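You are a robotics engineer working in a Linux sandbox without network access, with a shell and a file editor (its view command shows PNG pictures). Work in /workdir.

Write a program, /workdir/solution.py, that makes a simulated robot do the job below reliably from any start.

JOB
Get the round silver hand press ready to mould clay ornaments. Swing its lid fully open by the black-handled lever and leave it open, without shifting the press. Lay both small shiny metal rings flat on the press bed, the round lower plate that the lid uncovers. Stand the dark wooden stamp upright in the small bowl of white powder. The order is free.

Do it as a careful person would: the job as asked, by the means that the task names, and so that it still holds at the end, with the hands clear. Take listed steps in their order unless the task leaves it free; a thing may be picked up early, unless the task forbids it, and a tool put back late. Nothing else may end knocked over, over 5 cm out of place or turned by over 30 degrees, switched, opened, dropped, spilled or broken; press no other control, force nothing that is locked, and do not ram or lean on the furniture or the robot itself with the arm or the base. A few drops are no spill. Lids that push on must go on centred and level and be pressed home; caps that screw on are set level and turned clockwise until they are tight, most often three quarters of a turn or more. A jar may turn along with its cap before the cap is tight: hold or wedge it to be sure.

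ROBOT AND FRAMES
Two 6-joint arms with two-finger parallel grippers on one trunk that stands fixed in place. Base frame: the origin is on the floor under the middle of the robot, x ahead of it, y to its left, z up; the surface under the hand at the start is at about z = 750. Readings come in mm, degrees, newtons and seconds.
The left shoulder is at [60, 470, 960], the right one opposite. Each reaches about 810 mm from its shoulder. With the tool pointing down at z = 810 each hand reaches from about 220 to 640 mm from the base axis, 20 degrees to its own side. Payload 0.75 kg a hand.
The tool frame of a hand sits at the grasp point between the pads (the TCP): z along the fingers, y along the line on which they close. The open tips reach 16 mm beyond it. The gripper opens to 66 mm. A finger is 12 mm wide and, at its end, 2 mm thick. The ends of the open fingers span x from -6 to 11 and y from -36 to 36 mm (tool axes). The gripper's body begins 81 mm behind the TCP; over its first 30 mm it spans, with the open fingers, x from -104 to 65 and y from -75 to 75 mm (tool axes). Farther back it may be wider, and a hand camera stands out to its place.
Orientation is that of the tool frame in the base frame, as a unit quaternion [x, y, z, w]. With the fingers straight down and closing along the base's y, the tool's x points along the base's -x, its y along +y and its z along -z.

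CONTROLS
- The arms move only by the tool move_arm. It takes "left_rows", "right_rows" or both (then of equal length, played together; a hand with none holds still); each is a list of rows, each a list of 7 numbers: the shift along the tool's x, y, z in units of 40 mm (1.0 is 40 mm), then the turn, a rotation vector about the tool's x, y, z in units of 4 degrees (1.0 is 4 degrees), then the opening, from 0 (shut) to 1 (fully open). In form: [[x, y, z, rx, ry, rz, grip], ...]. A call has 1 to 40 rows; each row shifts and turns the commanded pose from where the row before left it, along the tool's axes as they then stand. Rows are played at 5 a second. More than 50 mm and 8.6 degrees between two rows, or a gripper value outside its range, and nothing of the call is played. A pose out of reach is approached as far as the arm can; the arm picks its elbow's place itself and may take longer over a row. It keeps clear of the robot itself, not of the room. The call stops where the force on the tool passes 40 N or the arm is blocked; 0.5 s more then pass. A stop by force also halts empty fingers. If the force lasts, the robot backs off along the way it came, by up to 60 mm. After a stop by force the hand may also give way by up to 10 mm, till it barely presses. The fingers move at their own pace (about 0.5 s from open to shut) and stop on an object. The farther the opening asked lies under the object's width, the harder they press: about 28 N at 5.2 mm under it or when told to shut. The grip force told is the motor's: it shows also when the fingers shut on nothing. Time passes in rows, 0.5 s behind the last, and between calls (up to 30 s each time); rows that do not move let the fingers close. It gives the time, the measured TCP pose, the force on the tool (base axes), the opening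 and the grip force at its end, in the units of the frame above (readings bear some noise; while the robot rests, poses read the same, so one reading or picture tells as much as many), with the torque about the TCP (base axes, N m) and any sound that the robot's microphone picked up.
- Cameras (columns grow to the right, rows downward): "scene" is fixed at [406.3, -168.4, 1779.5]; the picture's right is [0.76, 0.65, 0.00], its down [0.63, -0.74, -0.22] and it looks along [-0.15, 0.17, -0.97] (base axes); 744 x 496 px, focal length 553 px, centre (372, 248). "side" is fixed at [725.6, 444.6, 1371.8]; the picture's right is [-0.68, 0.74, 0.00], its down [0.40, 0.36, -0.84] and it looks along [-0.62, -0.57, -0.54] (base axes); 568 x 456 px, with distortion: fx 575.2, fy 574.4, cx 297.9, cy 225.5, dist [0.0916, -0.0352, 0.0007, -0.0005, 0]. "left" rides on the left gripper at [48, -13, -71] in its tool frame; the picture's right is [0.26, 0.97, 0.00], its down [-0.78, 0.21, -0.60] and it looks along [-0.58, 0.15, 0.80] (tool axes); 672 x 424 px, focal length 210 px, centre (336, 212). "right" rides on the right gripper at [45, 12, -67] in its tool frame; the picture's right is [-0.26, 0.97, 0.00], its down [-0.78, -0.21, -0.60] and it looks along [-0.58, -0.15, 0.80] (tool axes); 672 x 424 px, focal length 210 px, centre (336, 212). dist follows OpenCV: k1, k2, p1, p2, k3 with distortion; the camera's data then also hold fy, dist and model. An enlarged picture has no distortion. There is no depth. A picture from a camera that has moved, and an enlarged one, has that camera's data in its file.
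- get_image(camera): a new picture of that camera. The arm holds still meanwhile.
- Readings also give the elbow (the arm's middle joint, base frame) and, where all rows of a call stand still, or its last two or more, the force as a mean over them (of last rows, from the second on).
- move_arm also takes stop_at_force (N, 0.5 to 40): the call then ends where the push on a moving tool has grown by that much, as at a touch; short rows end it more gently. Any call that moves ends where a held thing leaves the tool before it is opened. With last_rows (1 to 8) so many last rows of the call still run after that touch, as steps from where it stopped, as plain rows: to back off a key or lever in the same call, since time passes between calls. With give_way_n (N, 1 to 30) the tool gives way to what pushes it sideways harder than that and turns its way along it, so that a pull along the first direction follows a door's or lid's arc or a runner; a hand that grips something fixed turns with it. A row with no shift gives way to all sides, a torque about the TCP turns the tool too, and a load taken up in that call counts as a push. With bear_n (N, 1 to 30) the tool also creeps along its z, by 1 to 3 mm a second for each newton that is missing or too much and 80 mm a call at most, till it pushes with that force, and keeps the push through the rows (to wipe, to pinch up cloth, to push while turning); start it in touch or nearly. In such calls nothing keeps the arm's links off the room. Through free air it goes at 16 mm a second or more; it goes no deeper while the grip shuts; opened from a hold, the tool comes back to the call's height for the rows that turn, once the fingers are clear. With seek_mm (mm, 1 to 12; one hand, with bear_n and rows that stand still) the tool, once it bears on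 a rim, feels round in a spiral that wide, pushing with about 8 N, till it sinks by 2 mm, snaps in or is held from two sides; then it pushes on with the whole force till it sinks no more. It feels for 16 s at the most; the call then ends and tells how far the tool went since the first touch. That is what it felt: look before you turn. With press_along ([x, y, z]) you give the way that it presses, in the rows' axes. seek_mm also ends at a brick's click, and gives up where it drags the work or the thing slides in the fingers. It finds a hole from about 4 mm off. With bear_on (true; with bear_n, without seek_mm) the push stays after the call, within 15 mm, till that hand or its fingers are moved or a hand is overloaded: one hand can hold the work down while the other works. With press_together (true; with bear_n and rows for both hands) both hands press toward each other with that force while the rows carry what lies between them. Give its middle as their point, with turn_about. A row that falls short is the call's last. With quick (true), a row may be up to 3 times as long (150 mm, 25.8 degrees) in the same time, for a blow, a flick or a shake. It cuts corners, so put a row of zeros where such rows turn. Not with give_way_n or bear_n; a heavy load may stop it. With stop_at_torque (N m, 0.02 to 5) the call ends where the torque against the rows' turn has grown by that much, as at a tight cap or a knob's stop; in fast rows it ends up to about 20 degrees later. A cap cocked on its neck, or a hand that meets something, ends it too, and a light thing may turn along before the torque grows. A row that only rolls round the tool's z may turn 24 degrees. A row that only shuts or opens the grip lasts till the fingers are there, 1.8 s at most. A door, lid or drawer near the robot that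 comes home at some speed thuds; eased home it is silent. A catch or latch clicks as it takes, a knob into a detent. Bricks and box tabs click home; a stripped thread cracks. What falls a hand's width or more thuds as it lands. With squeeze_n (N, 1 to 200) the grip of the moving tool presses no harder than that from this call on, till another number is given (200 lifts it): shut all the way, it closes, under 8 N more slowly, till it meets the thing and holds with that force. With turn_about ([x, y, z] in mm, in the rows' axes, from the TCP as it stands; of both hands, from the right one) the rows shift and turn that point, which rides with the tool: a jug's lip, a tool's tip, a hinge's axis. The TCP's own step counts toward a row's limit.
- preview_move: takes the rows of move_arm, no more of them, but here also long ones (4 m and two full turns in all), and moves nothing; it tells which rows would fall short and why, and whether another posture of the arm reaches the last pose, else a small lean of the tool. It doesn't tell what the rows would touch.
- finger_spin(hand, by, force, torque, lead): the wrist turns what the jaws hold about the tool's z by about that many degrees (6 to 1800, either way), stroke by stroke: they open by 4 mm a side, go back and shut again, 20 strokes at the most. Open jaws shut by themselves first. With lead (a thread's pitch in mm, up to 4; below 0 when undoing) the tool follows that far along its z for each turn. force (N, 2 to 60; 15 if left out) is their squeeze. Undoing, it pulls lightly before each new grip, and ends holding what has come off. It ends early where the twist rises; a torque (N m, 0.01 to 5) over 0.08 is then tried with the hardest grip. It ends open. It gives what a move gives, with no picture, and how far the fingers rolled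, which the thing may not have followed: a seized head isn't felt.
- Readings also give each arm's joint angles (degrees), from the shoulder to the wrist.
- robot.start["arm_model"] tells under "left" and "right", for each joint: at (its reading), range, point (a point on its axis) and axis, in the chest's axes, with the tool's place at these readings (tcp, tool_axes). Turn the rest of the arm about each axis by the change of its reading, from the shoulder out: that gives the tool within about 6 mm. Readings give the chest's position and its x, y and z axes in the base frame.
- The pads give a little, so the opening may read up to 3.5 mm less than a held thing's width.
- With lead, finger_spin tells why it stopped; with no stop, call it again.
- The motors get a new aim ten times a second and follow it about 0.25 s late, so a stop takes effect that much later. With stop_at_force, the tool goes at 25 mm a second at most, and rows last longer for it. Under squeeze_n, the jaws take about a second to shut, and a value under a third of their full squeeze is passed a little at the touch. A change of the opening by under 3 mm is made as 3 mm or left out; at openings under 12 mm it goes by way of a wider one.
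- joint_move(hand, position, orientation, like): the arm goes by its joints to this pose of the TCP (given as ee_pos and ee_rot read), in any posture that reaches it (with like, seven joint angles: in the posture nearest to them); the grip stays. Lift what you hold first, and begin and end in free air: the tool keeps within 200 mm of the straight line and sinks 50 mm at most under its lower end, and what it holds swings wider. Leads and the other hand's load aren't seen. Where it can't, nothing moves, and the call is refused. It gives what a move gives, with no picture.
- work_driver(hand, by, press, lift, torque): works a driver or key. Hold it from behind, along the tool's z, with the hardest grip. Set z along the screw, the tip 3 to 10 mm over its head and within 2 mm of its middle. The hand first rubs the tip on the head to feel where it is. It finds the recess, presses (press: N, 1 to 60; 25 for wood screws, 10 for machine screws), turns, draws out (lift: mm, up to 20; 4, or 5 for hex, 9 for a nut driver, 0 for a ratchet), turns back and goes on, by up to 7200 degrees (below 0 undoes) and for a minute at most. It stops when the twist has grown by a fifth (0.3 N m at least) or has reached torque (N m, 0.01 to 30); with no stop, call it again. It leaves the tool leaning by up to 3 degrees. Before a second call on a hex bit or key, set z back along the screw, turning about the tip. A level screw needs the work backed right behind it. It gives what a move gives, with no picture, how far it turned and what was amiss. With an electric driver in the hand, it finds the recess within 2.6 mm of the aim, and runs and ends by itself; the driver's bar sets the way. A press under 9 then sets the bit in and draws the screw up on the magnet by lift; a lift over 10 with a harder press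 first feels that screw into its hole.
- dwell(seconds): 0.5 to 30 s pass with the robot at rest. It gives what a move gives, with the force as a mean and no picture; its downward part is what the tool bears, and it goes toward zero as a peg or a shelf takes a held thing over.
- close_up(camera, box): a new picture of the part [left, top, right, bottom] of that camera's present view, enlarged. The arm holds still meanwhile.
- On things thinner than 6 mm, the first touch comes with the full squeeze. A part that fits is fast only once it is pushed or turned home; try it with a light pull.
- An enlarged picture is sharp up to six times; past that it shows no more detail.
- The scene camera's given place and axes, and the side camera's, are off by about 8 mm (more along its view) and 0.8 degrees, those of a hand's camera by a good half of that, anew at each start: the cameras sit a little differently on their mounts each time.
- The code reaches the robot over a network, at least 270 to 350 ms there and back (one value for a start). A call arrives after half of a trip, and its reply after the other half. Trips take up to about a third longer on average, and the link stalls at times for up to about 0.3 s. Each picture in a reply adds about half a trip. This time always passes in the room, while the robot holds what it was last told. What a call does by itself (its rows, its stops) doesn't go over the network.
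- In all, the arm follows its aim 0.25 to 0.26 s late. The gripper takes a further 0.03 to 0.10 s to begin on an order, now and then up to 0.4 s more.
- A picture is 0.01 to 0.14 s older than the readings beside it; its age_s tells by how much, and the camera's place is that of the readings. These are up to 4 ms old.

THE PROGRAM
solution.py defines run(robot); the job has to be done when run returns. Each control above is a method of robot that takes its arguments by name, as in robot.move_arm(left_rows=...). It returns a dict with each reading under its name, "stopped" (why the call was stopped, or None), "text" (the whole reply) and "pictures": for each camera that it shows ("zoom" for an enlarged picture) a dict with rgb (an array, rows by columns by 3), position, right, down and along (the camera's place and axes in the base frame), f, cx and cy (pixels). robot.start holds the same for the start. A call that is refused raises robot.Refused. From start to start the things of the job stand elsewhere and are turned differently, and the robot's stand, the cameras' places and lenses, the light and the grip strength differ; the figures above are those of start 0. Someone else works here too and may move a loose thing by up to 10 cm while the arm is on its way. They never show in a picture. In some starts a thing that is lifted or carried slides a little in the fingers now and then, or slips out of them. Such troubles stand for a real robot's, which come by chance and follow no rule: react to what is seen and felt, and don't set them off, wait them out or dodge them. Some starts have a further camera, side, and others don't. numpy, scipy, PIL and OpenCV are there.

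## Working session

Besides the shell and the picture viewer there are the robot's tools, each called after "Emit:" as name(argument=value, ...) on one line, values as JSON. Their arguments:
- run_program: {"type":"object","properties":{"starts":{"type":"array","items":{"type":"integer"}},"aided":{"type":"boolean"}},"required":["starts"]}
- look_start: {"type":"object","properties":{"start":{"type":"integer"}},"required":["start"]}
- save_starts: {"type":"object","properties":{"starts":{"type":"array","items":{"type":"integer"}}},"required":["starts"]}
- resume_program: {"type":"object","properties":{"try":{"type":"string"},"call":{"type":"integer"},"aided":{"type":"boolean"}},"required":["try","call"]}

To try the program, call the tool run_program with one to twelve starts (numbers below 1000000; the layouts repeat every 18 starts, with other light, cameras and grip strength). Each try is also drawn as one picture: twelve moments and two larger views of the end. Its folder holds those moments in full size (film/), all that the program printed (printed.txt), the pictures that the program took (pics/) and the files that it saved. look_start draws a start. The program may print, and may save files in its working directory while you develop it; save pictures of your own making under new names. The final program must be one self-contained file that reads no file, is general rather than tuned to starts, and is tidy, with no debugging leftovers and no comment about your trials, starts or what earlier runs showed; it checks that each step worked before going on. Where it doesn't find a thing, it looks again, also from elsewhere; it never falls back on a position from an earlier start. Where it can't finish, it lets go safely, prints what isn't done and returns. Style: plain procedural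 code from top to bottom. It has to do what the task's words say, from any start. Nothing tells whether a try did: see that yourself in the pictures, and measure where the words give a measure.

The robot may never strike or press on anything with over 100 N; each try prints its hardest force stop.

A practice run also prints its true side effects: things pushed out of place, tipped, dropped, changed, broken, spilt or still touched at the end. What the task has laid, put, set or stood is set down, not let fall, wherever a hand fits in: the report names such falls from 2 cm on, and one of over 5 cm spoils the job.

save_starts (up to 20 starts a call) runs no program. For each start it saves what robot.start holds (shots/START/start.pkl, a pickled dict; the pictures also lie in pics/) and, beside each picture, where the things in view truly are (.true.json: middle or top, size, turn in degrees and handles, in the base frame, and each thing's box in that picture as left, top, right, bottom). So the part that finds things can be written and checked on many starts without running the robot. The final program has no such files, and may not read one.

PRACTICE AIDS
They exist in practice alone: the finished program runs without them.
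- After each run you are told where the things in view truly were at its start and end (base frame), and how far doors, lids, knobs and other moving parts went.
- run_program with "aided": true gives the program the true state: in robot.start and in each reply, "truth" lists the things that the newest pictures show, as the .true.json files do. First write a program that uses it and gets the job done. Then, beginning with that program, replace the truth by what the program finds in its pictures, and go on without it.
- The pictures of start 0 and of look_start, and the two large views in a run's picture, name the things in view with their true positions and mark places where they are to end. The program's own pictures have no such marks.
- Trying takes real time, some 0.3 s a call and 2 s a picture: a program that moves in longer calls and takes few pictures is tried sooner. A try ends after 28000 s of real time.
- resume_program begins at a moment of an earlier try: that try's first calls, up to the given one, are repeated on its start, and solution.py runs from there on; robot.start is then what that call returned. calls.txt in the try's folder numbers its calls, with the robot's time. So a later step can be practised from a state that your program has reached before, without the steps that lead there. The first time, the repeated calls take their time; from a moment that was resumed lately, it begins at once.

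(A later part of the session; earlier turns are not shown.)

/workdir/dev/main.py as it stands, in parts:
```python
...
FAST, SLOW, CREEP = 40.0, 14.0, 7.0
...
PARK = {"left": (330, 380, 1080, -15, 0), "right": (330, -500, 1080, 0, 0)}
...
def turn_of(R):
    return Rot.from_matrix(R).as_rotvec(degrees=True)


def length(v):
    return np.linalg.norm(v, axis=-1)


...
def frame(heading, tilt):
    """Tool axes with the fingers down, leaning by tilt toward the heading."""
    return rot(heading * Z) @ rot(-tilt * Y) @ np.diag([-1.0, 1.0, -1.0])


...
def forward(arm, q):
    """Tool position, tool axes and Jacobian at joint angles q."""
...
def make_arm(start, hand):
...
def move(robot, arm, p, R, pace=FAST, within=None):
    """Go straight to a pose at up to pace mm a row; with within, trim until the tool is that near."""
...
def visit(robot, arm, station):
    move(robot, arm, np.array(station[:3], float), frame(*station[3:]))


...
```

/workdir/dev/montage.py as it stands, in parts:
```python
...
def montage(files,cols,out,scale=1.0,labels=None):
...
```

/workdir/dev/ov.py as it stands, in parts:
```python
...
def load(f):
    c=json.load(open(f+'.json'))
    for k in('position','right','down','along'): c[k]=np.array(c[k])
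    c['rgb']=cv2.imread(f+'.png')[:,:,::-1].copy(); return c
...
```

```bash
cd /workdir && for s in 0 3 10; do echo == $s; cat runs/007_start$s/notes.txt | cut -c1-220; done
```

```text
== 0
  pic 0 left -0.00 [410.0, 40.0, 771.0] 0.00
  pic 1 left -0.00 [410.0, 40.0, 771.0] 0.00
  pic 2 left -0.00 [410.0, 40.0, 771.0] 0.00
  pic 3 left -0.00 [410.0, 40.0, 771.0] 0.00
  pic 4 left -0.00 [410.0, 40.0, 771.0] 0.00
  pic 5 left -0.00 [410.0, 40.0, 771.0] 0.00
  pic 6 right -0.00 [410.0, 40.0, 771.0] 0.00
  pic 7 right -0.00 [410.0, 40.0, 771.0] 0.00
  pic 8 right -0.00 [410.0, 40.0, 771.0] 0.00
  pic 9 right -0.00 [410.0, 40.0, 771.0] 0.00
  pic 10 right -0.00 [410.0, 40.0, 771.0] 0.00
  pic 11 right -0.00 [410.0, 40.0, 771.0] 0.00
  pic 12 right -0.00 [410.0, 40.0, 771.0] 0.00
  pic 13 right -0.00 [410.0, 40.0, 771.0] 0.00
matches 628 [-1.   0.1 -0.3  2.2 -1.9 -4.7 -6.9  3.2  6.1  0.3  0.1 -0.1] [ -1.2  -0.2   0.1   3.4  -2.    3.6  10.5   1.5 -11.1   0.2   0.1   0.3]
bowl [ 325.9 -291.5  750.     0.     0.     0. ] 0.87
stamp [ 241.8 -189.9  750.     0.     0.     0. ] 0.61
large ring [264.3 -55.  750.    0.    0.    0. ] 0.81
small ring [263.2 102.  750.    0.    0.    0. ] 0.78
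press [418.1  41.  750.    0.    0.   -0. ] 0.76 [419.3  40.2 750.    0.    0.   -0.1] 0.72
stamp tilt 12 merit 24.20
  pic 14 right -0.00 [410.0, 40.0, 771.0] 0.00
stamp seen [0.9 0.3 0.  0.  0.  0. ] 0.69
stamp miss [-1.1 -1.9 -0.2]
stamp opening 17.90
  pic 15 right -0.00 [410.0, 40.0, 771.0] 0.00
  pic 16 right -0.00 [410.0, 40.0, 771.0] 0.00
stamp held [ 1.3 -3.3  0.9 -1.4 -4.7  0. ] 0.64 23.04
stamp down [1.3 2.2 0.8]
  pic 17 right -0.00 [410.0, 40.0, 771.0] 0.00
  pic 18 right -0.00 [410.0, 40.0, 771.0] 0.00
stamp set [5.3 1.  0. ] 0.69
lid grip (25, 15) 6.50
  pic 19 left -0.00 [410.0, 40.0, 771.0] 0.00
  pic 20 left -0.00 [410.0, 40.0, 771.0] 0.00
handle 1.62 17.40
  pic 21 left 12.20 [410.0, 40.0, 771.0] 0.00
swing 13.00 [-0.6 -1.1 -3.2] 17.40
  pic 22 left 25.70 [409.0, 40.0, 771.0] -1.00
swing 26.00 [-0.6 -1.4 -1.8] 17.40
  pic 23 left 40.00 [409.0, 40.0, 771.0] -1.00
swing 39.00 [0.  0.3 0.6] 17.40
  pic 24 left 53.80 [409.0, 40.0, 771.0] -1.00
swing 52.00 [1.4 1.4 1. ] 17.40
  pic 25 left 67.40 [409.0, 39.0, 771.0] -1.00
swing 65.00 [1.1 1.8 0.5] 17.40
  pic 26 left 81.10 [409.0, 40.0, 771.0] -1.00
swing 78.00 [ 0.1  2.3 -0.3] 17.40
  pic 27 left 92.50 [412.0, 45.0, 771.0] 3.00
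swing 91.00 [-1.9 -0.4 -1.8] 17.40
  pic 28 left 105.00 [412.0, 46.0, 771.0] 3.00
swing 104.00 [-3.4 -2.8 -1.1] 17.20
  pic 29 left 105.00 [412.0, 46.0, 771.0] 3.00
  pic 30 left 105.00 [412.0, 46.0, 771.0] 3.00
  pic 31 left 105.00 [412.0, 46.0, 771.0] 3.00
  pic 32 right 105.00 [412.0, 46.0, 771.0] 3.00
large ring tilt 30 merit 24.20
  pic 33 right 105.00 [412.0, 46.0, 771.0] 3.00
large ring seen [-5.1 -2.3  0.   0.   0.   0. ] 0.78
large ring miss [-1.7  6.8 38. ]
large ring opening 0.00
  pic 34 right 105.00 [412.0, 46.0, 771.0] 3.00
  pic 35 right 105.00 [412.0, 46.0, 771.0] 3.00
large ring held [ 15.4  13.6   3.4 -16.3  24.6   0. ] 0.62 25.40
large ring down [ 1.9 -5.9 -3.9]
  pic 36 right 105.00 [412.0, 46.0, 771.0] 3.00
  pic 37 right 105.00 [412.0, 46.0, 771.0] 3.00
large ring set [ 9.8 -1.6  0. ] 0.25
small ring tilt 12 merit 26.00
  pic 38 right 105.00 [412.0, 46.0, 771.0] 3.00
small ring seen [1.4 3.8 0.  0.  0.  0. ] 0.87
small ring miss [ 0.8 -0.3  2.9]
small ring opening 41.10
  pic 39 right 105.00 [412.0, 46.0, 771.0] 3.00
  pic 40 right 105.00 [412.0, 46.0, 771.0] 3.00
small ring held [ 1.1 -4.3  2.4 -0.8  2.3  0. ] 0.91 26.00
small ring down [ 0.6  0.6 -0.5]
  pic 41 right 105.00 [412.0, 46.0, 771.0] 3.00
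  pic 42 right 105.00 [412.0, 46.0, 771.0] 3.00
small ring set [ 3.2 -0.9  0. ] 0.79
  pic 43 right 105.00 [412.0, 46.0, 771.0] 3.00
== 3
  pic 0 left -0.00 [460.0, -10.0, 771.0] 0.00
  pic 1 left -0.00 [460.0, -10.0, 771.0] 0.00
  pic 2 left -0.00 [460.0, -10.0, 771.0] 0.00
  pic 3 left -0.00 [460.0, -10.0, 771.0] 0.00
  pic 4 left -0.00 [460.0, -10.0, 771.0] 0.00
  pic 5 left -0.00 [460.0, -10.0, 771.0] 0.00
  pic 6 right -0.00 [460.0, -10.0, 771.0] 0.00
  pic 7 right -0.00 [460.0, -10.0, 771.0] 0.00
  pic 8 right -0.00 [460.0, -10.0, 771.0] 0.00
  pic 9 right -0.00 [460.0, -10.0, 771.0] 0.00
  pic 10 right -0.00 [460.0, -10.0, 771.0] 0.00
  pic 11 right -0.00 [460.0, -10.0, 771.0] 0.00
  pic 12 right -0.00 [460.0, -10.0, 771.0] 0.00
  pic 13 right -0.00 [460.0, -10.0, 771.0] 0.00
matches 577 [ 1.   0.7 -0.6 -2.4 -0.2 -0.8  4.3  2.5 -6.9 -0.4 -0.1  0.1] [ 0.8  0.1  0.  -2.3  0.3 -2.5 -1.8  1.5  4.4 -0.2  0.7  0.4]
bowl [ 391.8 -379.   750.     0.     0.     0. ] 0.88
stamp [ 287.1 -234.   750.     0.     0.     0. ] 0.59
large ring [ 315.4 -128.3  750.     0.     0.     0. ] 0.83
small ring [303.2  -2.3 750.    0.    0.    0. ] 0.79
press [458.4 -13.4 750.    0.    0.   -0.1] 0.75 [459.4 -13.1 750.    0.    0.    0.3] 0.65
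stamp tilt 12 merit 23.56
  pic 14 right -0.00 [460.0, -10.0, 771.0] 0.00
stamp seen [-0.2  0.8  0.   0.   0.   0. ] 0.52
stamp miss [-0.2 -0.2 -0.9]
stamp opening 18.20
  pic 15 right -0.00 [460.0, -10.0, 771.0] 0.00
  pic 16 right -0.00 [460.0, -10.0, 771.0] 0.00
stamp held [ 0.4 -0.9  2.4 -4.  -3.1  0. ] 0.59 23.08
stamp down [1.1 1.5 0.9]
  pic 17 right -0.00 [460.0, -10.0, 771.0] 0.00
  pic 18 right -0.00 [460.0, -10.0, 771.0] 0.00
stamp set [ 7.6 -5.8  0. ] 0.49
lid grip (35, 35) -1.51
  pic 19 left -0.00 [460.0, -10.0, 771.0] 0.00
  pic 20 left -0.00 [460.0, -10.0, 771.0] 0.00
handle 1.87 17.50
Traceback (most recent call last):
  File "solution.py", line 660, in run
    _run(robot)
    ~~~~^^^^^^^
  File "solution.py", line 630, in run
    open_lid(robot, left, things, press)
    ~~~~~~~~^^^^^^^^^^^^^^^^^^^^^^^^^^^^
  File "solution.py", line 516, in open_lid
    follow(robot, arm, poses)
    ~~~~~~^^^^^^^^^^^^^^^^^^^
  File "solution.py", line 220, in follow
    raise Trouble("the %s arm was stopped: %s" % (arm["hand"], reply["stopped"]))
<run_path>.Trouble: the left arm was stopped: stopped in row 3 (left hand): the force on the tool passed its limit at 40 N (the readings are from after the stop); the commanded pose is now the measured one

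== 10
  pic 0 left -0.00 [460.0, 90.0, 771.0] 0.00
  pic 1 left -0.00 [460.0, 90.0, 771.0] 0.00
  pic 2 left -0.00 [460.0, 90.0, 771.0] 0.00
  pic 3 left -0.00 [460.0, 90.0, 771.0] 0.00
  pic 4 left -0.00 [460.0, 90.0, 771.0] 0.00
  pic 5 left -0.00 [460.0, 90.0, 771.0] 0.00
  pic 6 right -0.00 [460.0, 90.0, 771.0] 0.00
  pic 7 right -0.00 [460.0, 90.0, 771.0] 0.00
  pic 8 right -0.00 [460.0, 90.0, 771.0] 0.00
  pic 9 right -0.00 [460.0, 90.0, 771.0] 0.00
  pic 10 right -0.00 [460.0, 90.0, 771.0] 0.00
  pic 11 right -0.00 [460.0, 90.0, 771.0] 0.00
  pic 12 right -0.00 [460.0, 90.0, 771.0] 0.00
  pic 13 right -0.00 [460.0, 90.0, 771.0] 0.00
matches 662 [ 0.8  0.2  0.1 -2.6  1.   1.4 -0.7 -0.9  1.8 -0.2  0.4  0.1] [ 0.6  0.2 -0.1 -1.8  1.  -0.8 -1.2 -2.4 -1.1 -0.5 -0.3  0.2]
bowl [ 429.1 -330.3  750.     0.     0.     0. ] 0.88
stamp [275.7 -54.8 750.    0.    0.    0. ] 0.57
large ring [ 305.3 -143.7  750.     0.     0.     0. ] 0.80
small ring [277.7  45.6 750.    0.    0.    0. ] 0.79
press [452.7  89.4 750.    0.    0.    1.2] 0.78 [455.   90.3 750.    0.    0.   -0.3] 0.73
stamp tilt 12 merit 26.00
  pic 14 right -0.00 [460.0, 90.0, 771.0] 0.00
stamp seen [-8.3 -4.8  0.   0.   0.   0. ] 0.04
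stamp miss [-1.5  0.6  0.9]
stamp opening 0.70
  pic 15 right -0.00 [460.0, 90.0, 771.0] 0.00
  pic 16 right -0.00 [460.0, 90.0, 771.0] 0.00
stamp held [  4.6  40.1  16.4  -1.  -49.4   0. ] 0.15 24.17
stamp down [-0.7  1.6 -0.3]
  pic 17 right -0.00 [460.0, 90.0, 771.0] 0.00
  pic 18 right -0.00 [460.0, 90.0, 771.0] 0.00
stamp set [-30.1 -16.4   0. ] 0.05
lid grip (15, 15) 7.00
  pic 19 left -0.00 [460.0, 90.0, 771.0] 0.00
  pic 20 left -0.00 [460.0, 90.0, 771.0] 0.00
handle 1.38 17.70
  pic 21 left 11.90 [459.0, 90.0, 771.0] -1.00
swing 13.00 [-2.8 -0.8 -4.7] 17.50
  pic 22 left 24.90 [459.0, 90.0, 771.0] -1.00
swing 26.00 [-2.1 -2.4 -4.4] 17.50
  pic 23 left 39.80 [459.0, 90.0, 771.0] -1.00
swing 39.00 [-1.1  0.4  0.3] 17.20
  pic 24 left 53.20 [459.0, 90.0, 771.0] -1.00
swing 52.00 [-0.   0.3 -0.3] 17.20
  pic 25 left 67.80 [459.0, 90.0, 771.0] -1.00
swing 65.00 [0.4 4.3 0.6] 17.20
  pic 26 left 80.00 [459.0, 90.0, 771.0] -1.00
swing 78.00 [ 1.5  0.  -1.3] 17.20
  pic 27 left 92.80 [460.0, 93.0, 771.0] 2.00
swing 91.00 [-0.4  0.4 -2.1] 17.20
  pic 28 left 105.00 [461.0, 94.0, 771.0] 2.00
swing 104.00 [-2.3 -2.8 -0.9] 17.20
  pic 29 left 105.00 [461.0, 94.0, 771.0] 2.00
  pic 30 left 105.00 [461.0, 94.0, 771.0] 2.00
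  pic 31 left 105.00 [461.0, 94.0, 771.0] 2.00
  pic 32 right 105.00 [461.0, 94.0, 771.0] 2.00
large ring tilt 38 merit 24.20
  pic 33 right 105.00 [461.0, 94.0, 771.0] 2.00
large ring seen [-3.1 -2.2  0.   0.   0.   0. ] 0.79
large ring miss [-0.5  1.4  2.9]
large ring opening 61.20
  pic 34 right 105.00 [461.0, 94.0, 771.0] 2.00
  pic 35 right 105.00 [461.0, 94.0, 771.0] 2.00
large ring held [-1.8 -0.7 -1.  -0.8 -0.9  0. ] 0.87 17.03
large ring down [ 2.8  3.8 14.3]
  pic 36 right 105.00 [461.0, 94.0, 771.0] 2.00
Traceback (most recent call last):
  File "solution.py", line 660, in run
    _run(robot)
    ~~~~^^^^^^^
  File "solution.py", line 634, in run
    put(robot, right, things, name, pick(robot, right, things, name))
    ~~~^^^^^^^^^^^^^^^^^^^^^^^^^^^^^^^^^^^^^^^^^^^^^^^^^^^^^^^^^^^^^^
  File "solution.py", line 601, in put
    move(robot, arm, above(p, R), R, CREEP)
    ~~~~^^^^^^^^^^^^^^^^^^^^^^^^^^^^^^^^^^^
  File "solution.py", line 235, in move
    follow(robot, arm, [(p0 + t * (p - p0), R0 @ rot(t * turn)) for t in steps], 0.2 if pace == FAST else 0.6)
    ~~~~~~^^^^^^^^^^^^^^^^^^^^^^^^^^^^^^^^^^^^^^^^^^^^^^^^^^^^^^^^^^^^^^^^^^^^^^^^^^^^^^^^^^^^^^^^^^^^^^^^^^^^
  File "solution.py", line 220, in follow
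    raise Trouble("the %s arm was stopped: %s" % (arm["hand"], reply["stopped"]))
<run_path>.Trouble: the right arm was stopped: stopped in row 4 (right hand): the force on the tool passed its limit at 40 N (the readings are from after the stop); the commanded pose is now the measured one
```

View /workdir/runs/007_start0/film.png

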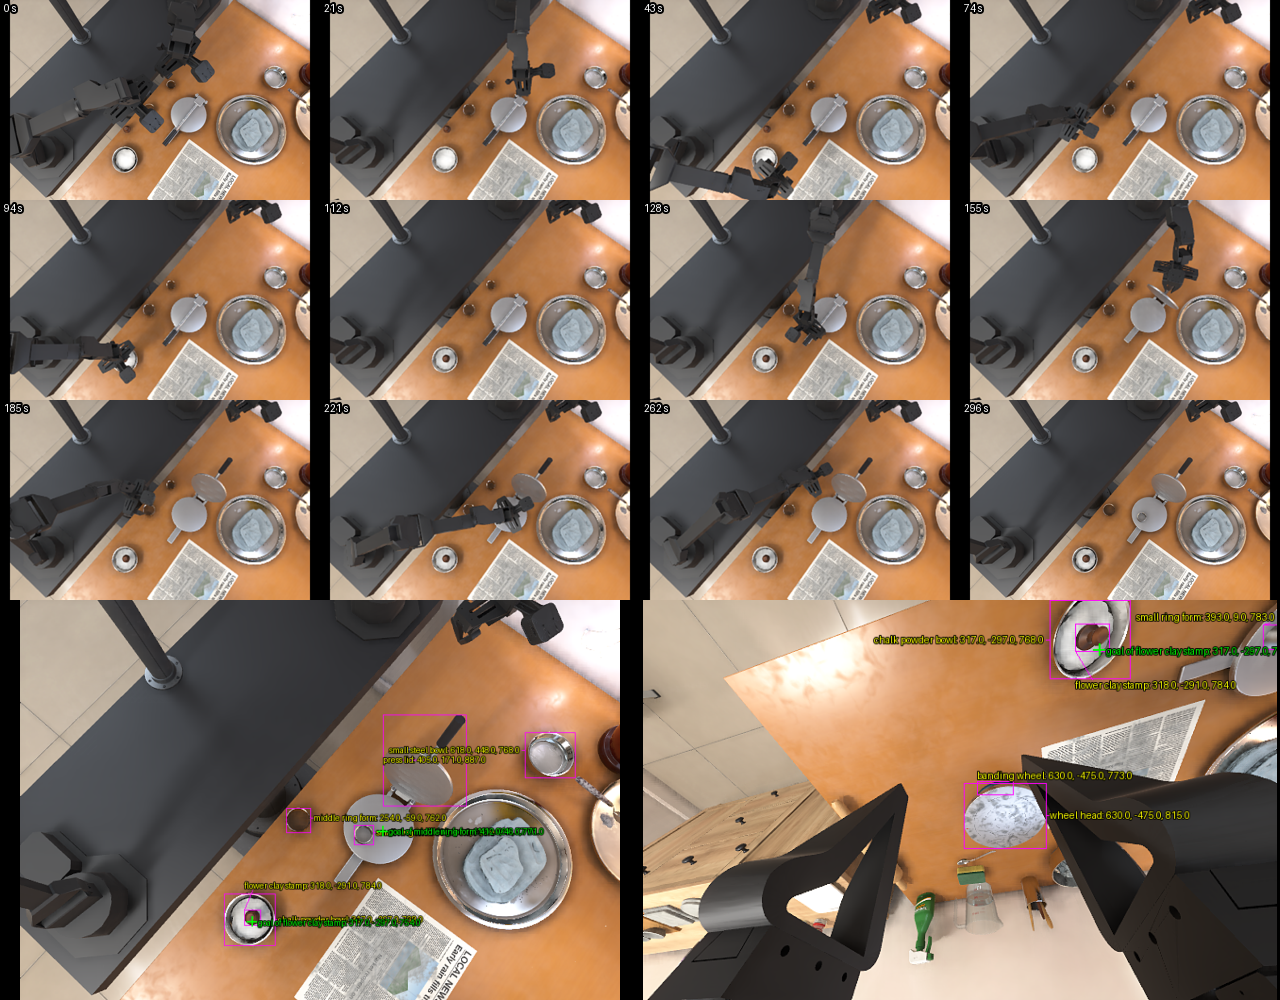

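```bash
cd /workdir && cat dev/montage.py; cat > dev/show.py <<'E'
import sys, pickle, cv2, numpy as np
sys.path.insert(0,'/workdir/dev')
from montage import montage
run=sys.argv[1]; idx=[int(a) for a in sys.argv[2].split(',')]
cols=int(sys.argv[3]) if len(sys.argv)>3 else 2
scale=float(sys.argv[4]) if len(sys.argv)>4 else 1.0
L=pickle.load(open(f'/workdir/runs/{run}/log.pkl','rb'))
montage([L[i][0]['rgb'][...,::-1].copy() for i in idx],cols,'/workdir/dev/out.png',scale,[str(i) for i in idx])
for i in idx:
    p,R=L[i][2]
    print(i,'tool',np.round(p,1),'z',np.round(R[:,2],2),{k:(t.get('middle',t.get('top',t.get('now')))) for k,t in L[i][1].items() if 'ring' in k or 'stamp' in k or k in('chalk bowl','press lid','press bed')})
E
python dev/show.py 007_start0 32,33,34,36
```

```text
import cv2, numpy as np, sys
def montage(files,cols,out,scale=1.0,labels=None):
    ims=[]
    for i,f in enumerate(files):
        im=cv2.imread(f) if isinstance(f,str) else f
        if im is None: im=np.zeros((100,100,3),np.uint8)
        im=cv2.resize(im,None,fx=scale,fy=scale,interpolation=cv2.INTER_AREA if scale<1 else cv2.INTER_CUBIC)
        if labels: cv2.putText(im,str(labels[i]),(5,20),0,0.6,(0,255,0),2)
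        ims.append(im)
    H=max(i.shape[0] for i in ims);W=max(i.shape[1] for i in ims)
    rows=(len(ims)+cols-1)//cols
    M=np.zeros((rows*H,cols*W,3),np.uint8)
    for k,im in enumerate(ims):
        M[k//cols*H:k//cols*H+im.shape[0],k%cols*W:k%cols*W+im.shape[1]]=im
    cv2.imwrite(out,M)
32 tool [309.4 -78.4 924. ] z [ 0.2   0.18 -0.96] {'press lid': 105.0, 'small ring form': None, 'press bed': [412.0, 46.0, 771.0], 'middle ring form': None, 'flower clay stamp': None, 'chalk bowl': [317.0, -297.0, 754.0]}
33 tool [250.9 -60.  825.7] z [ 0.47  0.16 -0.87] {'press lid': 105.0, 'small ring form': None, 'press bed': [412.0, 46.0, 771.0], 'middle ring form': None, 'flower clay stamp': None, 'chalk bowl': [317.0, -297.0, 754.0]}
34 tool [256.1 -42.8 824.1] z [ 0.46  0.23 -0.86] {'press lid': 105.0, 'small ring form': None, 'press bed': [412.0, 46.0, 771.0], 'middle ring form': None, 'flower clay stamp': None, 'chalk bowl': [317.0, -297.0, 754.0]}
36 tool [427.8  62.  818.8] z [ 0.2   0.45 -0.87] {'press lid': 105.0, 'small ring form': None, 'press bed': [412.0, 46.0, 771.0], 'middle ring form': None, 'flower clay stamp': None, 'chalk bowl': [317.0, -297.0, 754.0]}
```

View /workdir/dev/out.png

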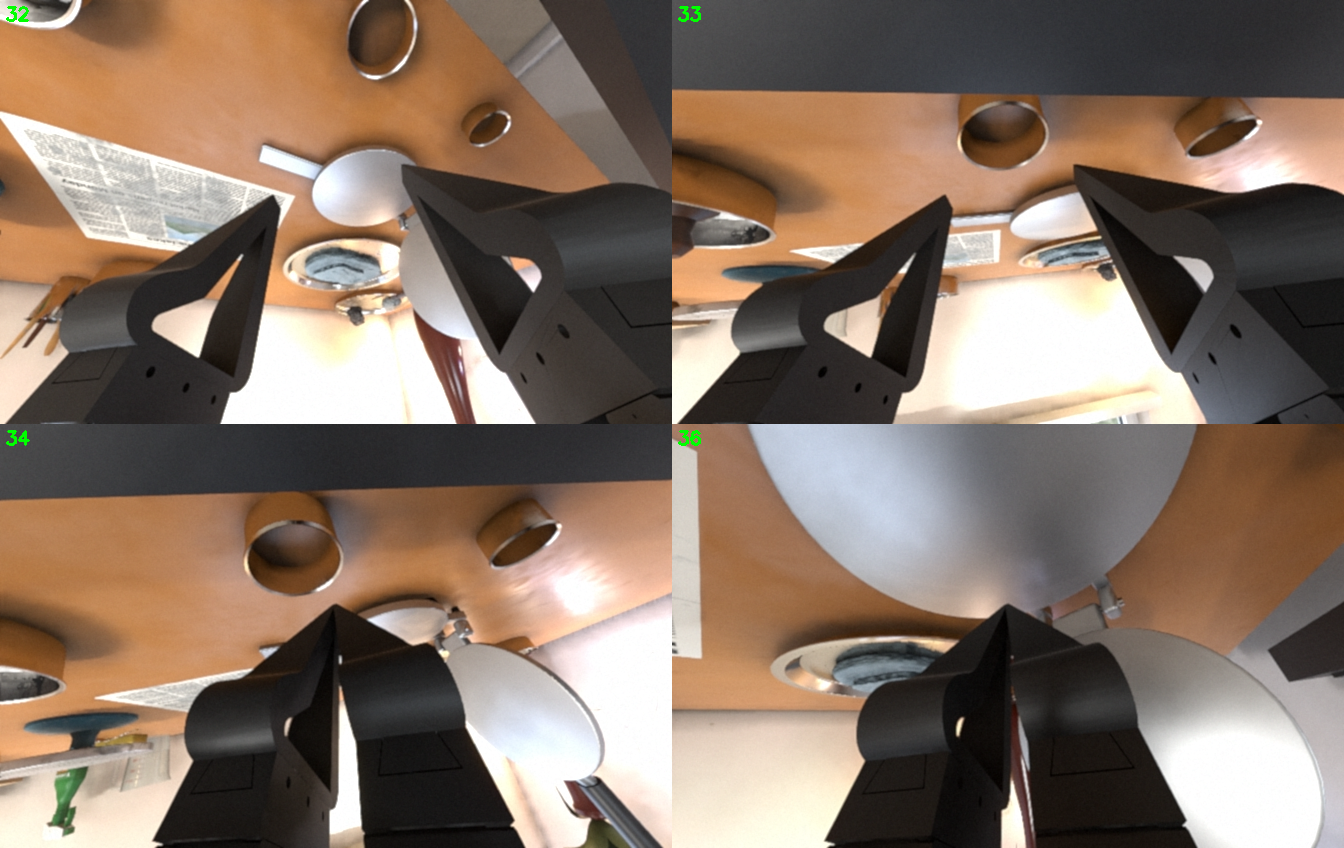

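```bash
cd /workdir && head -c 1500 runs/007_start0/calls.txt; echo ...; grep -n "" runs/007_start0/calls.txt | sed -n 75,110p | cut -c1-200; python - <<'E'
import pickle
L=pickle.load(open('/workdir/runs/007_start0/log.pkl','rb'))
for k,t in L[33][1].items(): print(k,t)
E
```

```text
1 3.9 s move_arm
2 6.6 s move_arm
3 6.9 s get_image
4 11.9 s move_arm
5 12.2 s get_image
6 14.8 s move_arm
7 15.2 s get_image
8 20.6 s move_arm
9 21.0 s get_image
10 24.4 s move_arm
11 24.8 s get_image
12 27.0 s move_arm
13 27.4 s get_image
14 31.7 s move_arm
15 36.9 s move_arm
16 37.2 s get_image
17 40.1 s move_arm
18 40.4 s get_image
19 43.3 s move_arm
20 43.6 s get_image
21 47.2 s move_arm
22 47.6 s get_image
23 50.2 s move_arm
24 50.5 s get_image
25 53.6 s move_arm
26 53.9 s get_image
27 56.5 s move_arm
28 56.8 s get_image
29 59.2 s move_arm
30 59.6 s get_image
31 73.7 s move_arm
32 75.5 s move_arm
33 77.3 s move_arm
34 78.6 s move_arm
35 78.9 s get_image
36 80.6 s move_arm
37 83.0 s move_arm
38 85.9 s move_arm
39 89.1 s move_arm
40 89.4 s get_image
41 93.5 s move_arm
42 94.8 s move_arm
43 96.0 s move_arm
44 96.3 s get_image
45 99.6 s move_arm
46 99.9 s get_image
47 102.0 s move_arm
48 105.0 s move_arm
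49 106.9 s move_arm
50 107.2 s get_image
51 108.8 s move_arm
52 112.1 s move_arm
53 117.1 s move_arm
54 119.1 s move_arm
55 120.3 s move_arm
56 121.6 s move_arm
57 122.8 s move_arm
58 123.2 s get_image
59 125.2 s move_arm
60 128.1 s move_arm
61 129.4 s move_arm
62 130.6 s move_arm
63 132.0 s move_arm
64 132.3 s get_image
65 134.3 s move_arm
66 137.4 s move_arm
67 137.7 s get_image
68 141.0 s move_arm
69 141.3 s get_image
70 144.6 s move_arm
71 144.9 s get_image
72 148.1 s move_arm
73 148.5 s get_image
74 151.7 s move_arm
75 152.0 s get_image
76 155.3 s move_arm
77 155.6 s g...
75:75 152.0 s get_image
76:76 155.3 s move_arm
77:77 155.6 s get_image
78:78 158.9 s move_arm
79:79 159.2 s get_image
80:80 162.4 s move_arm
81:81 162.8 s get_image
82:82 165.8 s move_arm
83:83 168.9 s move_arm
84:84 169.2 s get_image
85:85 172.9 s move_arm
86:86 173.2 s get_image
87:87 175.2 s move_arm
88:88 175.5 s get_image
89:89 180.2 s move_arm
90:90 180.5 s get_image
91:91 183.1 s move_arm
92:92 184.8 s move_arm
93:93 186.6 s move_arm
94:94 187.9 s move_arm
95:95 188.2 s get_image
96:96 189.9 s move_arm
97:97 191.2 s move_arm
98:98 192.4 s move_arm
99:99 193.6 s move_arm
100:100 195.5 s move_arm
101:101 198.1 s move_arm
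102:102 200.8 s move_arm
103:103 203.5 s move_arm
104:104 207.5 s move_arm
105:105 208.7 s move_arm
106:106 211.2 s move_arm
107:107 213.4 s move_arm
108:108 215.4 s move_arm
109:109 215.7 s get_image
110:110 221.4 s move_arm
press lid {'name': 'press lid', 'centre': [405.0, 171.0, 887.0], 'handles': [[402.0, 228.0, 1009.0]], 'moves': 'turns', 'axis': [-1.0, -0.05, 0.0], 'pivot': [407.0, 141.0, 784.0], 'now': 105.0, 'shut_open': [0.0, 105.0]}
small ring form {'name': 'small ring form', 'centre': [256.0, 101.0, 762.0], 'size': [42.0, 42.0, 25.0], 'yaw': -167.0, 'tilt': 0, 'foot_top_z': [750.0, 775.0]}
press bed {'name': 'press bed', 'top': [412.0, 46.0, 771.0], 'size': [110.0, 110.0], 'yaw': 3.0}
middle ring form {'name': 'middle ring form', 'centre': [254.0, -59.0, 762.0], 'size': [56.0, 56.0, 25.0], 'yaw': -120.0, 'tilt': 0, 'foot_top_z': [750.0, 775.0]}
flower clay stamp {'name': 'flower clay stamp', 'centre': [318.0, -291.0, 784.0], 'size': [34.0, 34.0, 47.0], 'yaw': -11.0, 'tilt': 3, 'foot_top_z': [759.0, 808.0]}
chalk bowl {'name': 'chalk bowl', 'top': [317.0, -297.0, 754.0], 'size': [65.0, 65.0], 'yaw': 106.0}
hand press {'name': 'hand press', 'centre': [413.0, 18.0, 771.0], 'size': [164.0, 264.0, 42.0], 'yaw': 3.0, 'tilt': 0, 'foot_top_z': [750.0, 792.0]}
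chalk powder bowl {'name': 'chalk powder bowl', 'centre': [317.0, -297.0, 768.0], 'size': [108.0, 105.0, 37.0], 'yaw': 106.0, 'tilt': 0, 'foot_top_z': [750.0, 787.0]}
newspaper sheet {'name': 'newspaper sheet', 'centre': [625.0, -195.0, 750.0], 'corners': [[768.0, -348.0, 750.0], [751.0, -28.0, 751.0], [482.0, -42.0, 750.0], [499.0, -362.0, 751.0]], 'top_z': 752.0, 'own_corners': [[482.0, -42.0, 750.0], [499.0, -362.0, 751.0], [768.0, -348.0, 750.0], [751.0, -28.0, 751.0]], 'lies_open': 1.0}
small steel bowl {'name': 'small steel bowl', 'centre': [618.0, 448.0, 768.0], 'size': [108.0, 105.0, 37.0], 'yaw': -90.0, 'tilt': 0, 'foot_top_z': [750.0, 787.0]}
```

```bash
cd /workdir && sed -i "s/t.get('middle',t.get('top',t.get('now')))/(t.get('now',t.get('centre',t.get('top'))),t.get('tilt',''))/" dev/show.py && python dev/show.py 007_start10 13,14,15,33,34,36 | cut -c1-330; cat runs/007_start10/printed.txt | tail -5; grep -v "s move_arm$\|s get_image$" runs/007_start*/calls.txt | head
```

```text
13 tool [ 268.9 -329.4  949. ] z [-0.    0.01 -1.  ] {'press lid': (-0.0, ''), 'small ring form': ([281.0, 44.0, 762.0], 0), 'press bed': ([460.0, 90.0, 771.0], ''), 'middle ring form': ([309.0, -145.0, 762.0], 0), 'flower clay stamp': ([280.0, -55.0, 773.0], 0), 'chalk bowl': ([435.0, -333.0, 754.0], '')}
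14 tool [274.3 -60.9 832.9] z [ 0.1   0.18 -0.98] {'press lid': (-0.0, ''), 'small ring form': ([281.0, 44.0, 762.0], 0), 'press bed': ([460.0, 90.0, 771.0], ''), 'middle ring form': ([309.0, -145.0, 762.0], 0), 'flower clay stamp': ([334.0, -68.0, 773.0], 0), 'chalk bowl': ([435.0, -333.0, 754.0], '')}
15 tool [265.5 -57.7 832.7] z [ 0.09  0.18 -0.98] {'press lid': (-0.0, ''), 'small ring form': ([281.0, 44.0, 762.0], 0), 'press bed': ([460.0, 90.0, 771.0], ''), 'middle ring form': ([309.0, -145.0, 762.0], 0), 'flower clay stamp': ([334.0, -68.0, 773.0], 0), 'chalk bowl': ([435.0, -333.0, 754.0], '')}
33 tool [ 287.2 -146.6  825.6] z [ 0.61  0.09 -0.79] {'press lid': (105.0, ''), 'small ring form': ([281.0, 44.0, 762.0], 0), 'press bed': ([461.0, 94.0, 771.0], ''), 'middle ring form': ([309.0, -145.0, 762.0], 0), 'flower clay stamp': ([334.0, -68.0, 773.0], 0), 'chalk bowl': ([435.0, -333.0, 754.0], '')}
34 tool [ 302.7 -144.4  805.8] z [ 0.62  0.1  -0.78] {'press lid': (105.0, ''), 'small ring form': ([281.0, 44.0, 762.0], 0), 'press bed': ([461.0, 94.0, 771.0], ''), 'middle ring form': ([309.0, -143.0, 799.0], 1), 'flower clay stamp': ([334.0, -68.0, 773.0], 0), 'chalk bowl': ([435.0, -333.0, 754.0], '')}
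36 tool [470.3 116.3 803.6] z [ 0.23  0.59 -0.77] {'press lid': (105.0, ''), 'small ring form': ([281.0, 44.0, 762.0], 0), 'press bed': ([461.0, 94.0, 771.0], ''), 'middle ring form': ([476.0, 119.0, 796.0], 1), 'flower clay stamp': ([357.0, -19.0, 764.0], 101), 'chalk bowl': ([435.0, -333.0, 754.0], '')}
^^^^^^^^^^^^^^^^^^^^^^^^^^^^^^^^^^^^^^^^^^^^^^^^^^^^^^^^^^^^^^^^^^^
  File "solution.py", line 220, in follow
    raise Trouble("the %s arm was stopped: %s" % (arm["hand"], reply["stopped"]))
<run_path>.Trouble: the right arm was stopped: stopped in row 4 (right hand): the force on the tool passed its limit at 40 N (the readings are from after the stop); the commanded pose is now the measured one
```

View /workdir/dev/out.png

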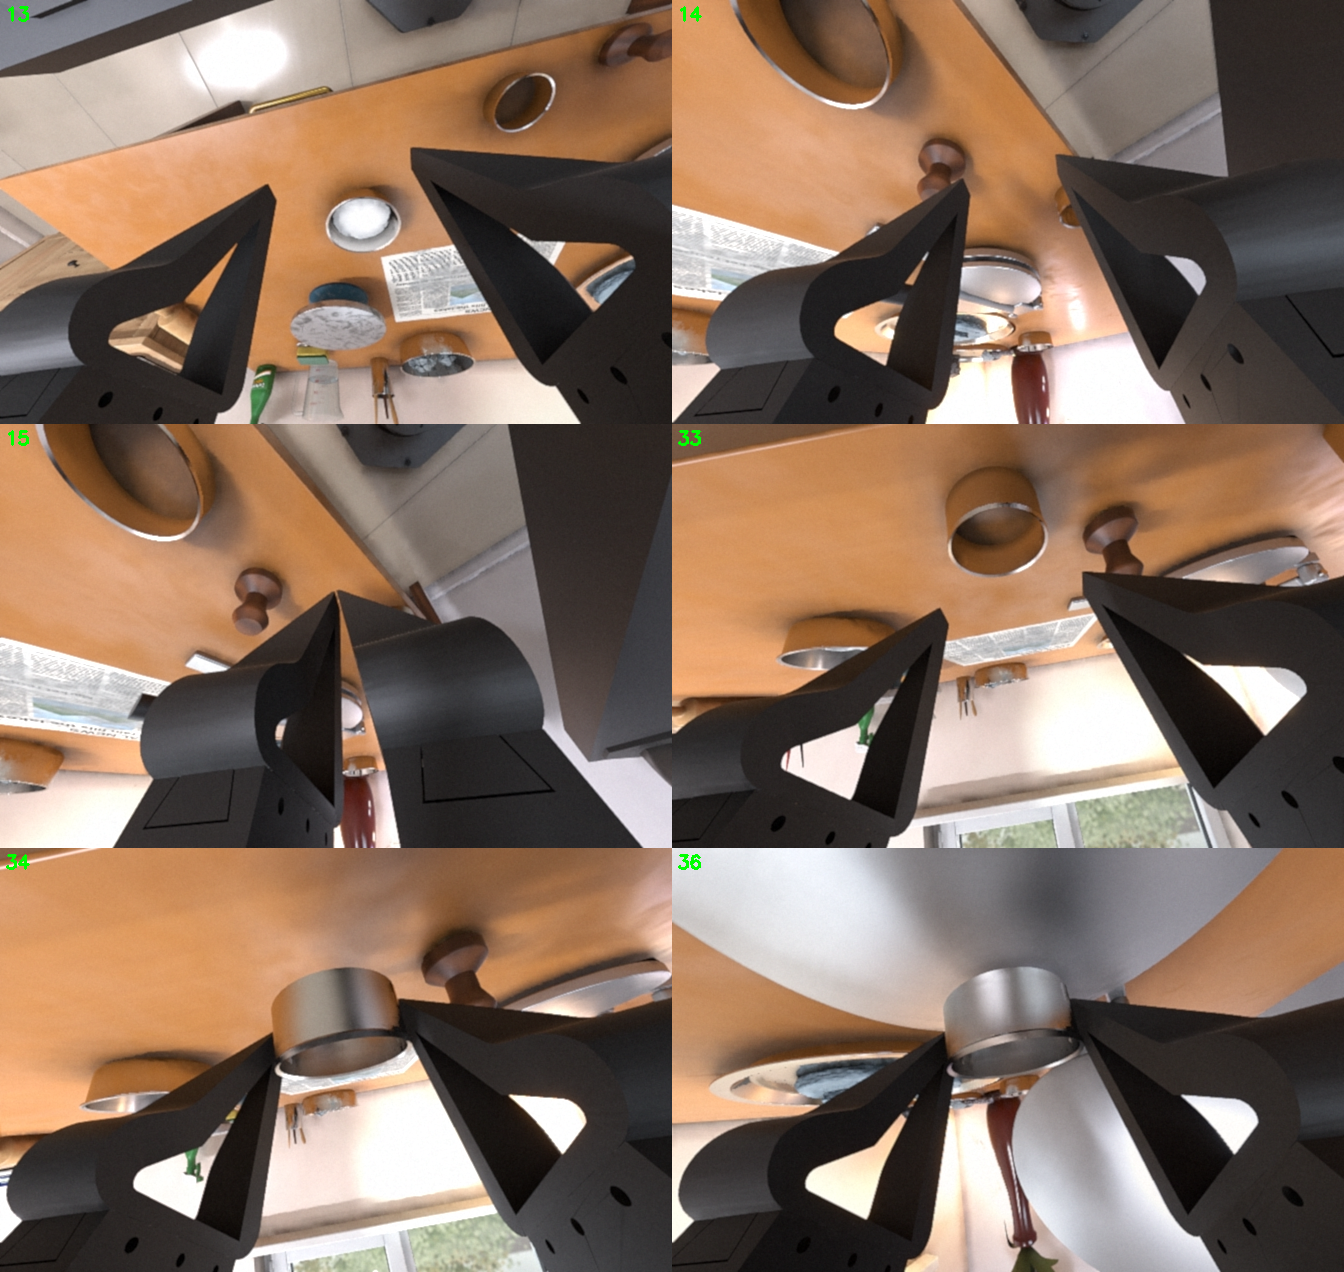

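```bash
cd /workdir && python - <<'E'
import pickle, numpy as np, sys
sys.path.insert(0,'dev')
from main import *
np.set_printoptions(precision=1,suppress=True,linewidth=200)
for run,idx in (('007_start10',[33,34,35,36]),('007_start3',[19,20]),('007_start0',[19,20,21,27,28,33,34,36])):
    L=pickle.load(open(f'runs/{run}/log.pkl','rb'))
    for i in idx:
        print(run,i,L[i][0]['q'],L[i][2][0])
    print(L[0][0]['arm']['range'].T)
a=L[0][0]['arm']
print(a['point'],a['axis'],a['at'],a['tcp'])
# plate edge
L=pickle.load(open(f'runs/007_start0/log.pkl','rb'))
def ray(v,u):
    return v['R']@np.r_[(np.array(u)-v['c'])/v['f'],1]
A=[];b=[]
for i,pts in ((33,[(0,89),(671,96)]),(34,[(0,75),(671,53)]),(32,[(556,0),(671,165)])):
    v=L[i][0]
    for u in pts:
        d=ray(v,u); n=np.array([d[2],-d[0]]); n/=np.linalg.norm(n)
        A.append(n); b.append(n@v['p'][[0,2]]); print(i,v['p'],np.degrees(np.arctan2(-d[0],-d[2])))
print(np.linalg.lstsq(np.array(A),np.array(b),rcond=None))
E
```

```text
007_start10 33 [ 70.4  17.7 126.5 -65.2  35.5 119.9] [ 287.2 -146.6  825.6]
007_start10 34 [ 68.2  22.  125.6 -72.7  33.3 127. ] [ 302.7 -144.4  805.8]
007_start10 35 [ 51.3  66.3  35.4  18.   41.8 -25.8] [467.6 111.9 805.7]
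007_start10 36 [ 51.4  67.1  34.8  18.4  40.  -26.3] [470.3 116.3 803.6]
[[-175. -104.    2. -175. -105. -175.]
 [ 175.   70.  178.  175.  126.  175.]]
007_start3 19 [ 57.7  53.7  59.4 -15.6  20.8 -27.1] [ 441.9 -117.   832.5]
007_start3 20 [ 57.2  65.3  41.3 -10.7  26.7 -32.8] [ 462.7 -142.   807.4]
[[-175. -104.    2. -175. -105. -175.]
 [ 175.   70.  178.  175.  126.  175.]]
007_start0 19 [ 62.8  51.2  55.  -20.3  51.8 -18.1] [405.  -74.8 842.2]
007_start0 20 [ 62.   58.9  47.1 -19.6  51.9 -19.3] [419.5 -86.  806. ]
007_start0 21 [ 61.3  50.7  54.7 -19.4  49.6 -14.5] [420.2 -75.5 852.6]
007_start0 27 [ 33.6   4.6 103.9  25.8  45.6 -43.4] [418.5 162.9 998.5]
007_start0 28 [ 24.5   2.8 109.6  37.9  50.5 -58.4] [416.9 208.9 986.9]
007_start0 33 [ 76.8  24.3 110.6 -47.9  38.6  87.3] [250.9 -60.  825.7]
007_start0 34 [ 76.   25.5 109.3 -49.9  34.4  91.1] [256.1 -42.8 824.1]
007_start0 36 [ 54.6  51.5  59.9   6.1  42.5 -23.2] [427.8  62.  818.8]
[[-175. -104.    2. -175. -105. -175.]
 [ 175.   70.  178.  175.  126.  175.]]
[[  59.9  470.   911.9]
 [  59.9  470.   959.9]
 [ 154.9  297.6 1194. ]
 [ 241.4  140.3 1282.2]
 [ 284.7   61.7 1326.4]
 [ 284.1   63.  1221.6]] [[ 0.   0.  -1. ]
 [ 0.9  0.5  0. ]
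 [ 0.9  0.5  0. ]
 [-0.4  0.8 -0.4]
 [ 0.9  0.5  0. ]
 [ 0.  -0.   1. ]] [ 61.2  28.8  35.   -0.1 116.9  61. ] [ 283.6   64.1 1126.6]
33 [163.8 -75.5 865.2] -35.950158627590234
33 [163.8 -75.5 865.2] -35.661324878624285
34 [169.3 -60.6 863.2] -30.175758325309157
34 [169.3 -60.6 863.2] -29.986776364102756
32 [ 246.2 -120.6  984. ] 17.46427638811557
32 [ 246.2 -120.6  984. ] 20.386763010439672
(array([191.8, 825.7]), array([37.7]), np.int32(2), array([2.2, 1. ]))
```

View /workdir/start0/pics/000_side.png

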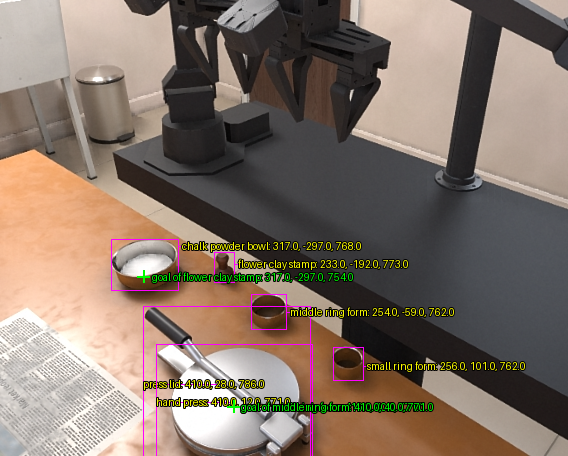

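```bash
cd /workdir && cat > dev/exp8.py <<'E'

def note(*a): pass

def preview(robot, arm, p, R, opening):
    p0, R0, _ = forward(arm, arm["aim"])
    row = [*(R0.T @ (p - p0) / 40), *(turn_of(R0.T @ R) / 4), opening / 66]
    return robot.preview_move(**{arm["hand"] + "_rows": [[float(x) for x in row]]})


def run(robot):
    np.set_printoptions(precision=1, suppress=True, linewidth=200)
    left, right = arms = [make_arm(robot.start, hand) for hand in ("left", "right")]
    out = open("notes.txt", "w")
    visit(robot, left, PARK["left"])
    visit(robot, right, (300, -100, 900, 45, 10))
    first = abs(robot.start["left_ee_pos"][0] - 283.6) < 0.2
    if first:
        r = preview(robot, right, np.array([300., -100, 800]), frame(45, 10), 66); print({k: v for k, v in r.items()}, file=out)
        r = preview(robot, right, np.array([230., -100, 765]), frame(0, 20), 66); print({k: v for k, v in r.items()}, file=out)
        r = preview(robot, right, np.array([480., 125, 785]), frame(55, 38), 66); print({k: v for k, v in r.items()}, file=out)
        ok = preview(robot, right, np.array([300., -100, 800]), frame(45, 10), 66)["text"]
        for heading, tilt, opening, z in ((0, 0, 66, 765), (0, 20, 66, 765), (0, 35, 66, 765), (45, 0, 66, 765), (45, 20, 66, 765), (90, 0, 66, 765), (90, 0, 40, 765),
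                                       (90, 20, 66, 765), (135, 20, 66, 765), (0, -15, 66, 765), (0, 0, 66, 790), (0, 0, 66, 810), (90, 0, 66, 810), (90, 0, 66, 840)):
            a, b = 150., 330.
            for _ in range(7):
                m = (a + b) / 2
                t = preview(robot, right, np.array([m, -100, z]), frame(heading, tilt), opening)["text"]
                if t == ok: b = m
                else: a, why = m, t
            print(heading, tilt, opening, z, "min x", b, why[:300], file=out)
    for arm, j1 in ((right, 50), (left, 45)):
        if arm is left:
            visit(robot, right, PARK["right"])
        for e in (75, 60, 50, 42, 35):
            q = np.array([j1, 100 - e - (75 - e) * 0.25 + 12, e, 0, 40, 0.])
            p, R, _ = forward(arm, q)
            try:
                move(robot, arm, p + 40 * Z, R)
                move(robot, arm, p, R, CREEP)
                f0 = robot.dwell(seconds=0.5)[arm["hand"] + "_ft_force"]; q0 = arm["q"]; l0 = arm["aim"] - arm["q"]
                move(robot, arm, p + 30 * Z, R, CREEP)
                f1 = robot.dwell(seconds=0.5)[arm["hand"] + "_ft_force"]
                print(arm["hand"], e, p, q0[1:3], "down", np.array(f0), l0[1:3], "up", np.array(f1), round(length(f1)), (arm["aim"] - arm["q"])[1:3], file=out)
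            except Trouble as t:
                print(arm["hand"], e, p, t, file=out)
    out.close()
E
cat dev/main.py dev/exp8.py > solution.py; python - <<'E'
import sys,pickle; sys.path.insert(0,'/workdir/dev')
from main import *
np.set_printoptions(precision=1, suppress=True, linewidth=200)
s=pickle.load(open('/workdir/shots/0/start.pkl','rb'))
for h,j1 in (('right',50),('left',45)):
    a=make_arm(s,h)
    for e in (75,60,50,42,35):
        q = np.array([j1, 100 - e - (75 - e) * 0.25 + 12, e, 0, 40, 0.]); p,R,_=forward(a,q); print(h,q,p,R[:,2])
E
```

```text
right [50. 37. 75.  0. 40.  0.] [445.6 -10.3 875.1] [ 0.3  0.4 -0.9]
right [50.  48.2 60.   0.  40.   0. ] [480.   30.7 851.6] [ 0.3  0.4 -0.8]
right [50.  55.8 50.   0.  40.   0. ] [498.7  53.  833.2] [ 0.4  0.4 -0.8]
right [50.  61.8 42.   0.  40.   0. ] [511.1  67.8 817.2] [ 0.4  0.5 -0.8]
right [50. 67. 35.  0. 40.  0.] [520.   78.4 802.7] [ 0.4  0.5 -0.8]
left [45. 37. 75.  0. 40.  0.] [484.2  45.6 874.9] [ 0.3 -0.3 -0.9]
left [45.  48.2 60.   0.  40.   0. ] [522.    7.8 851.4] [ 0.4 -0.4 -0.8]
left [45.  55.8 50.   0.  40.   0. ] [542.6 -12.8 833. ] [ 0.4 -0.4 -0.8]
left [45.  61.8 42.   0.  40.   0. ] [556.3 -26.5 817.1] [ 0.4 -0.4 -0.8]
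left [45. 67. 35.  0. 40.  0.] [566.1 -36.3 802.5] [ 0.4 -0.4 -0.8]
```

```bash
cd /workdir && sed -i 's/for arm, j1 in ((right, 50), (left, 45)):/visit(robot, right, (450, -250, 950, 24, 20))\n    for arm, j1 in ((right, 24),):/' dev/exp8.py && cat dev/main.py dev/exp8.py > solution.py
```

```text
(no output)
```

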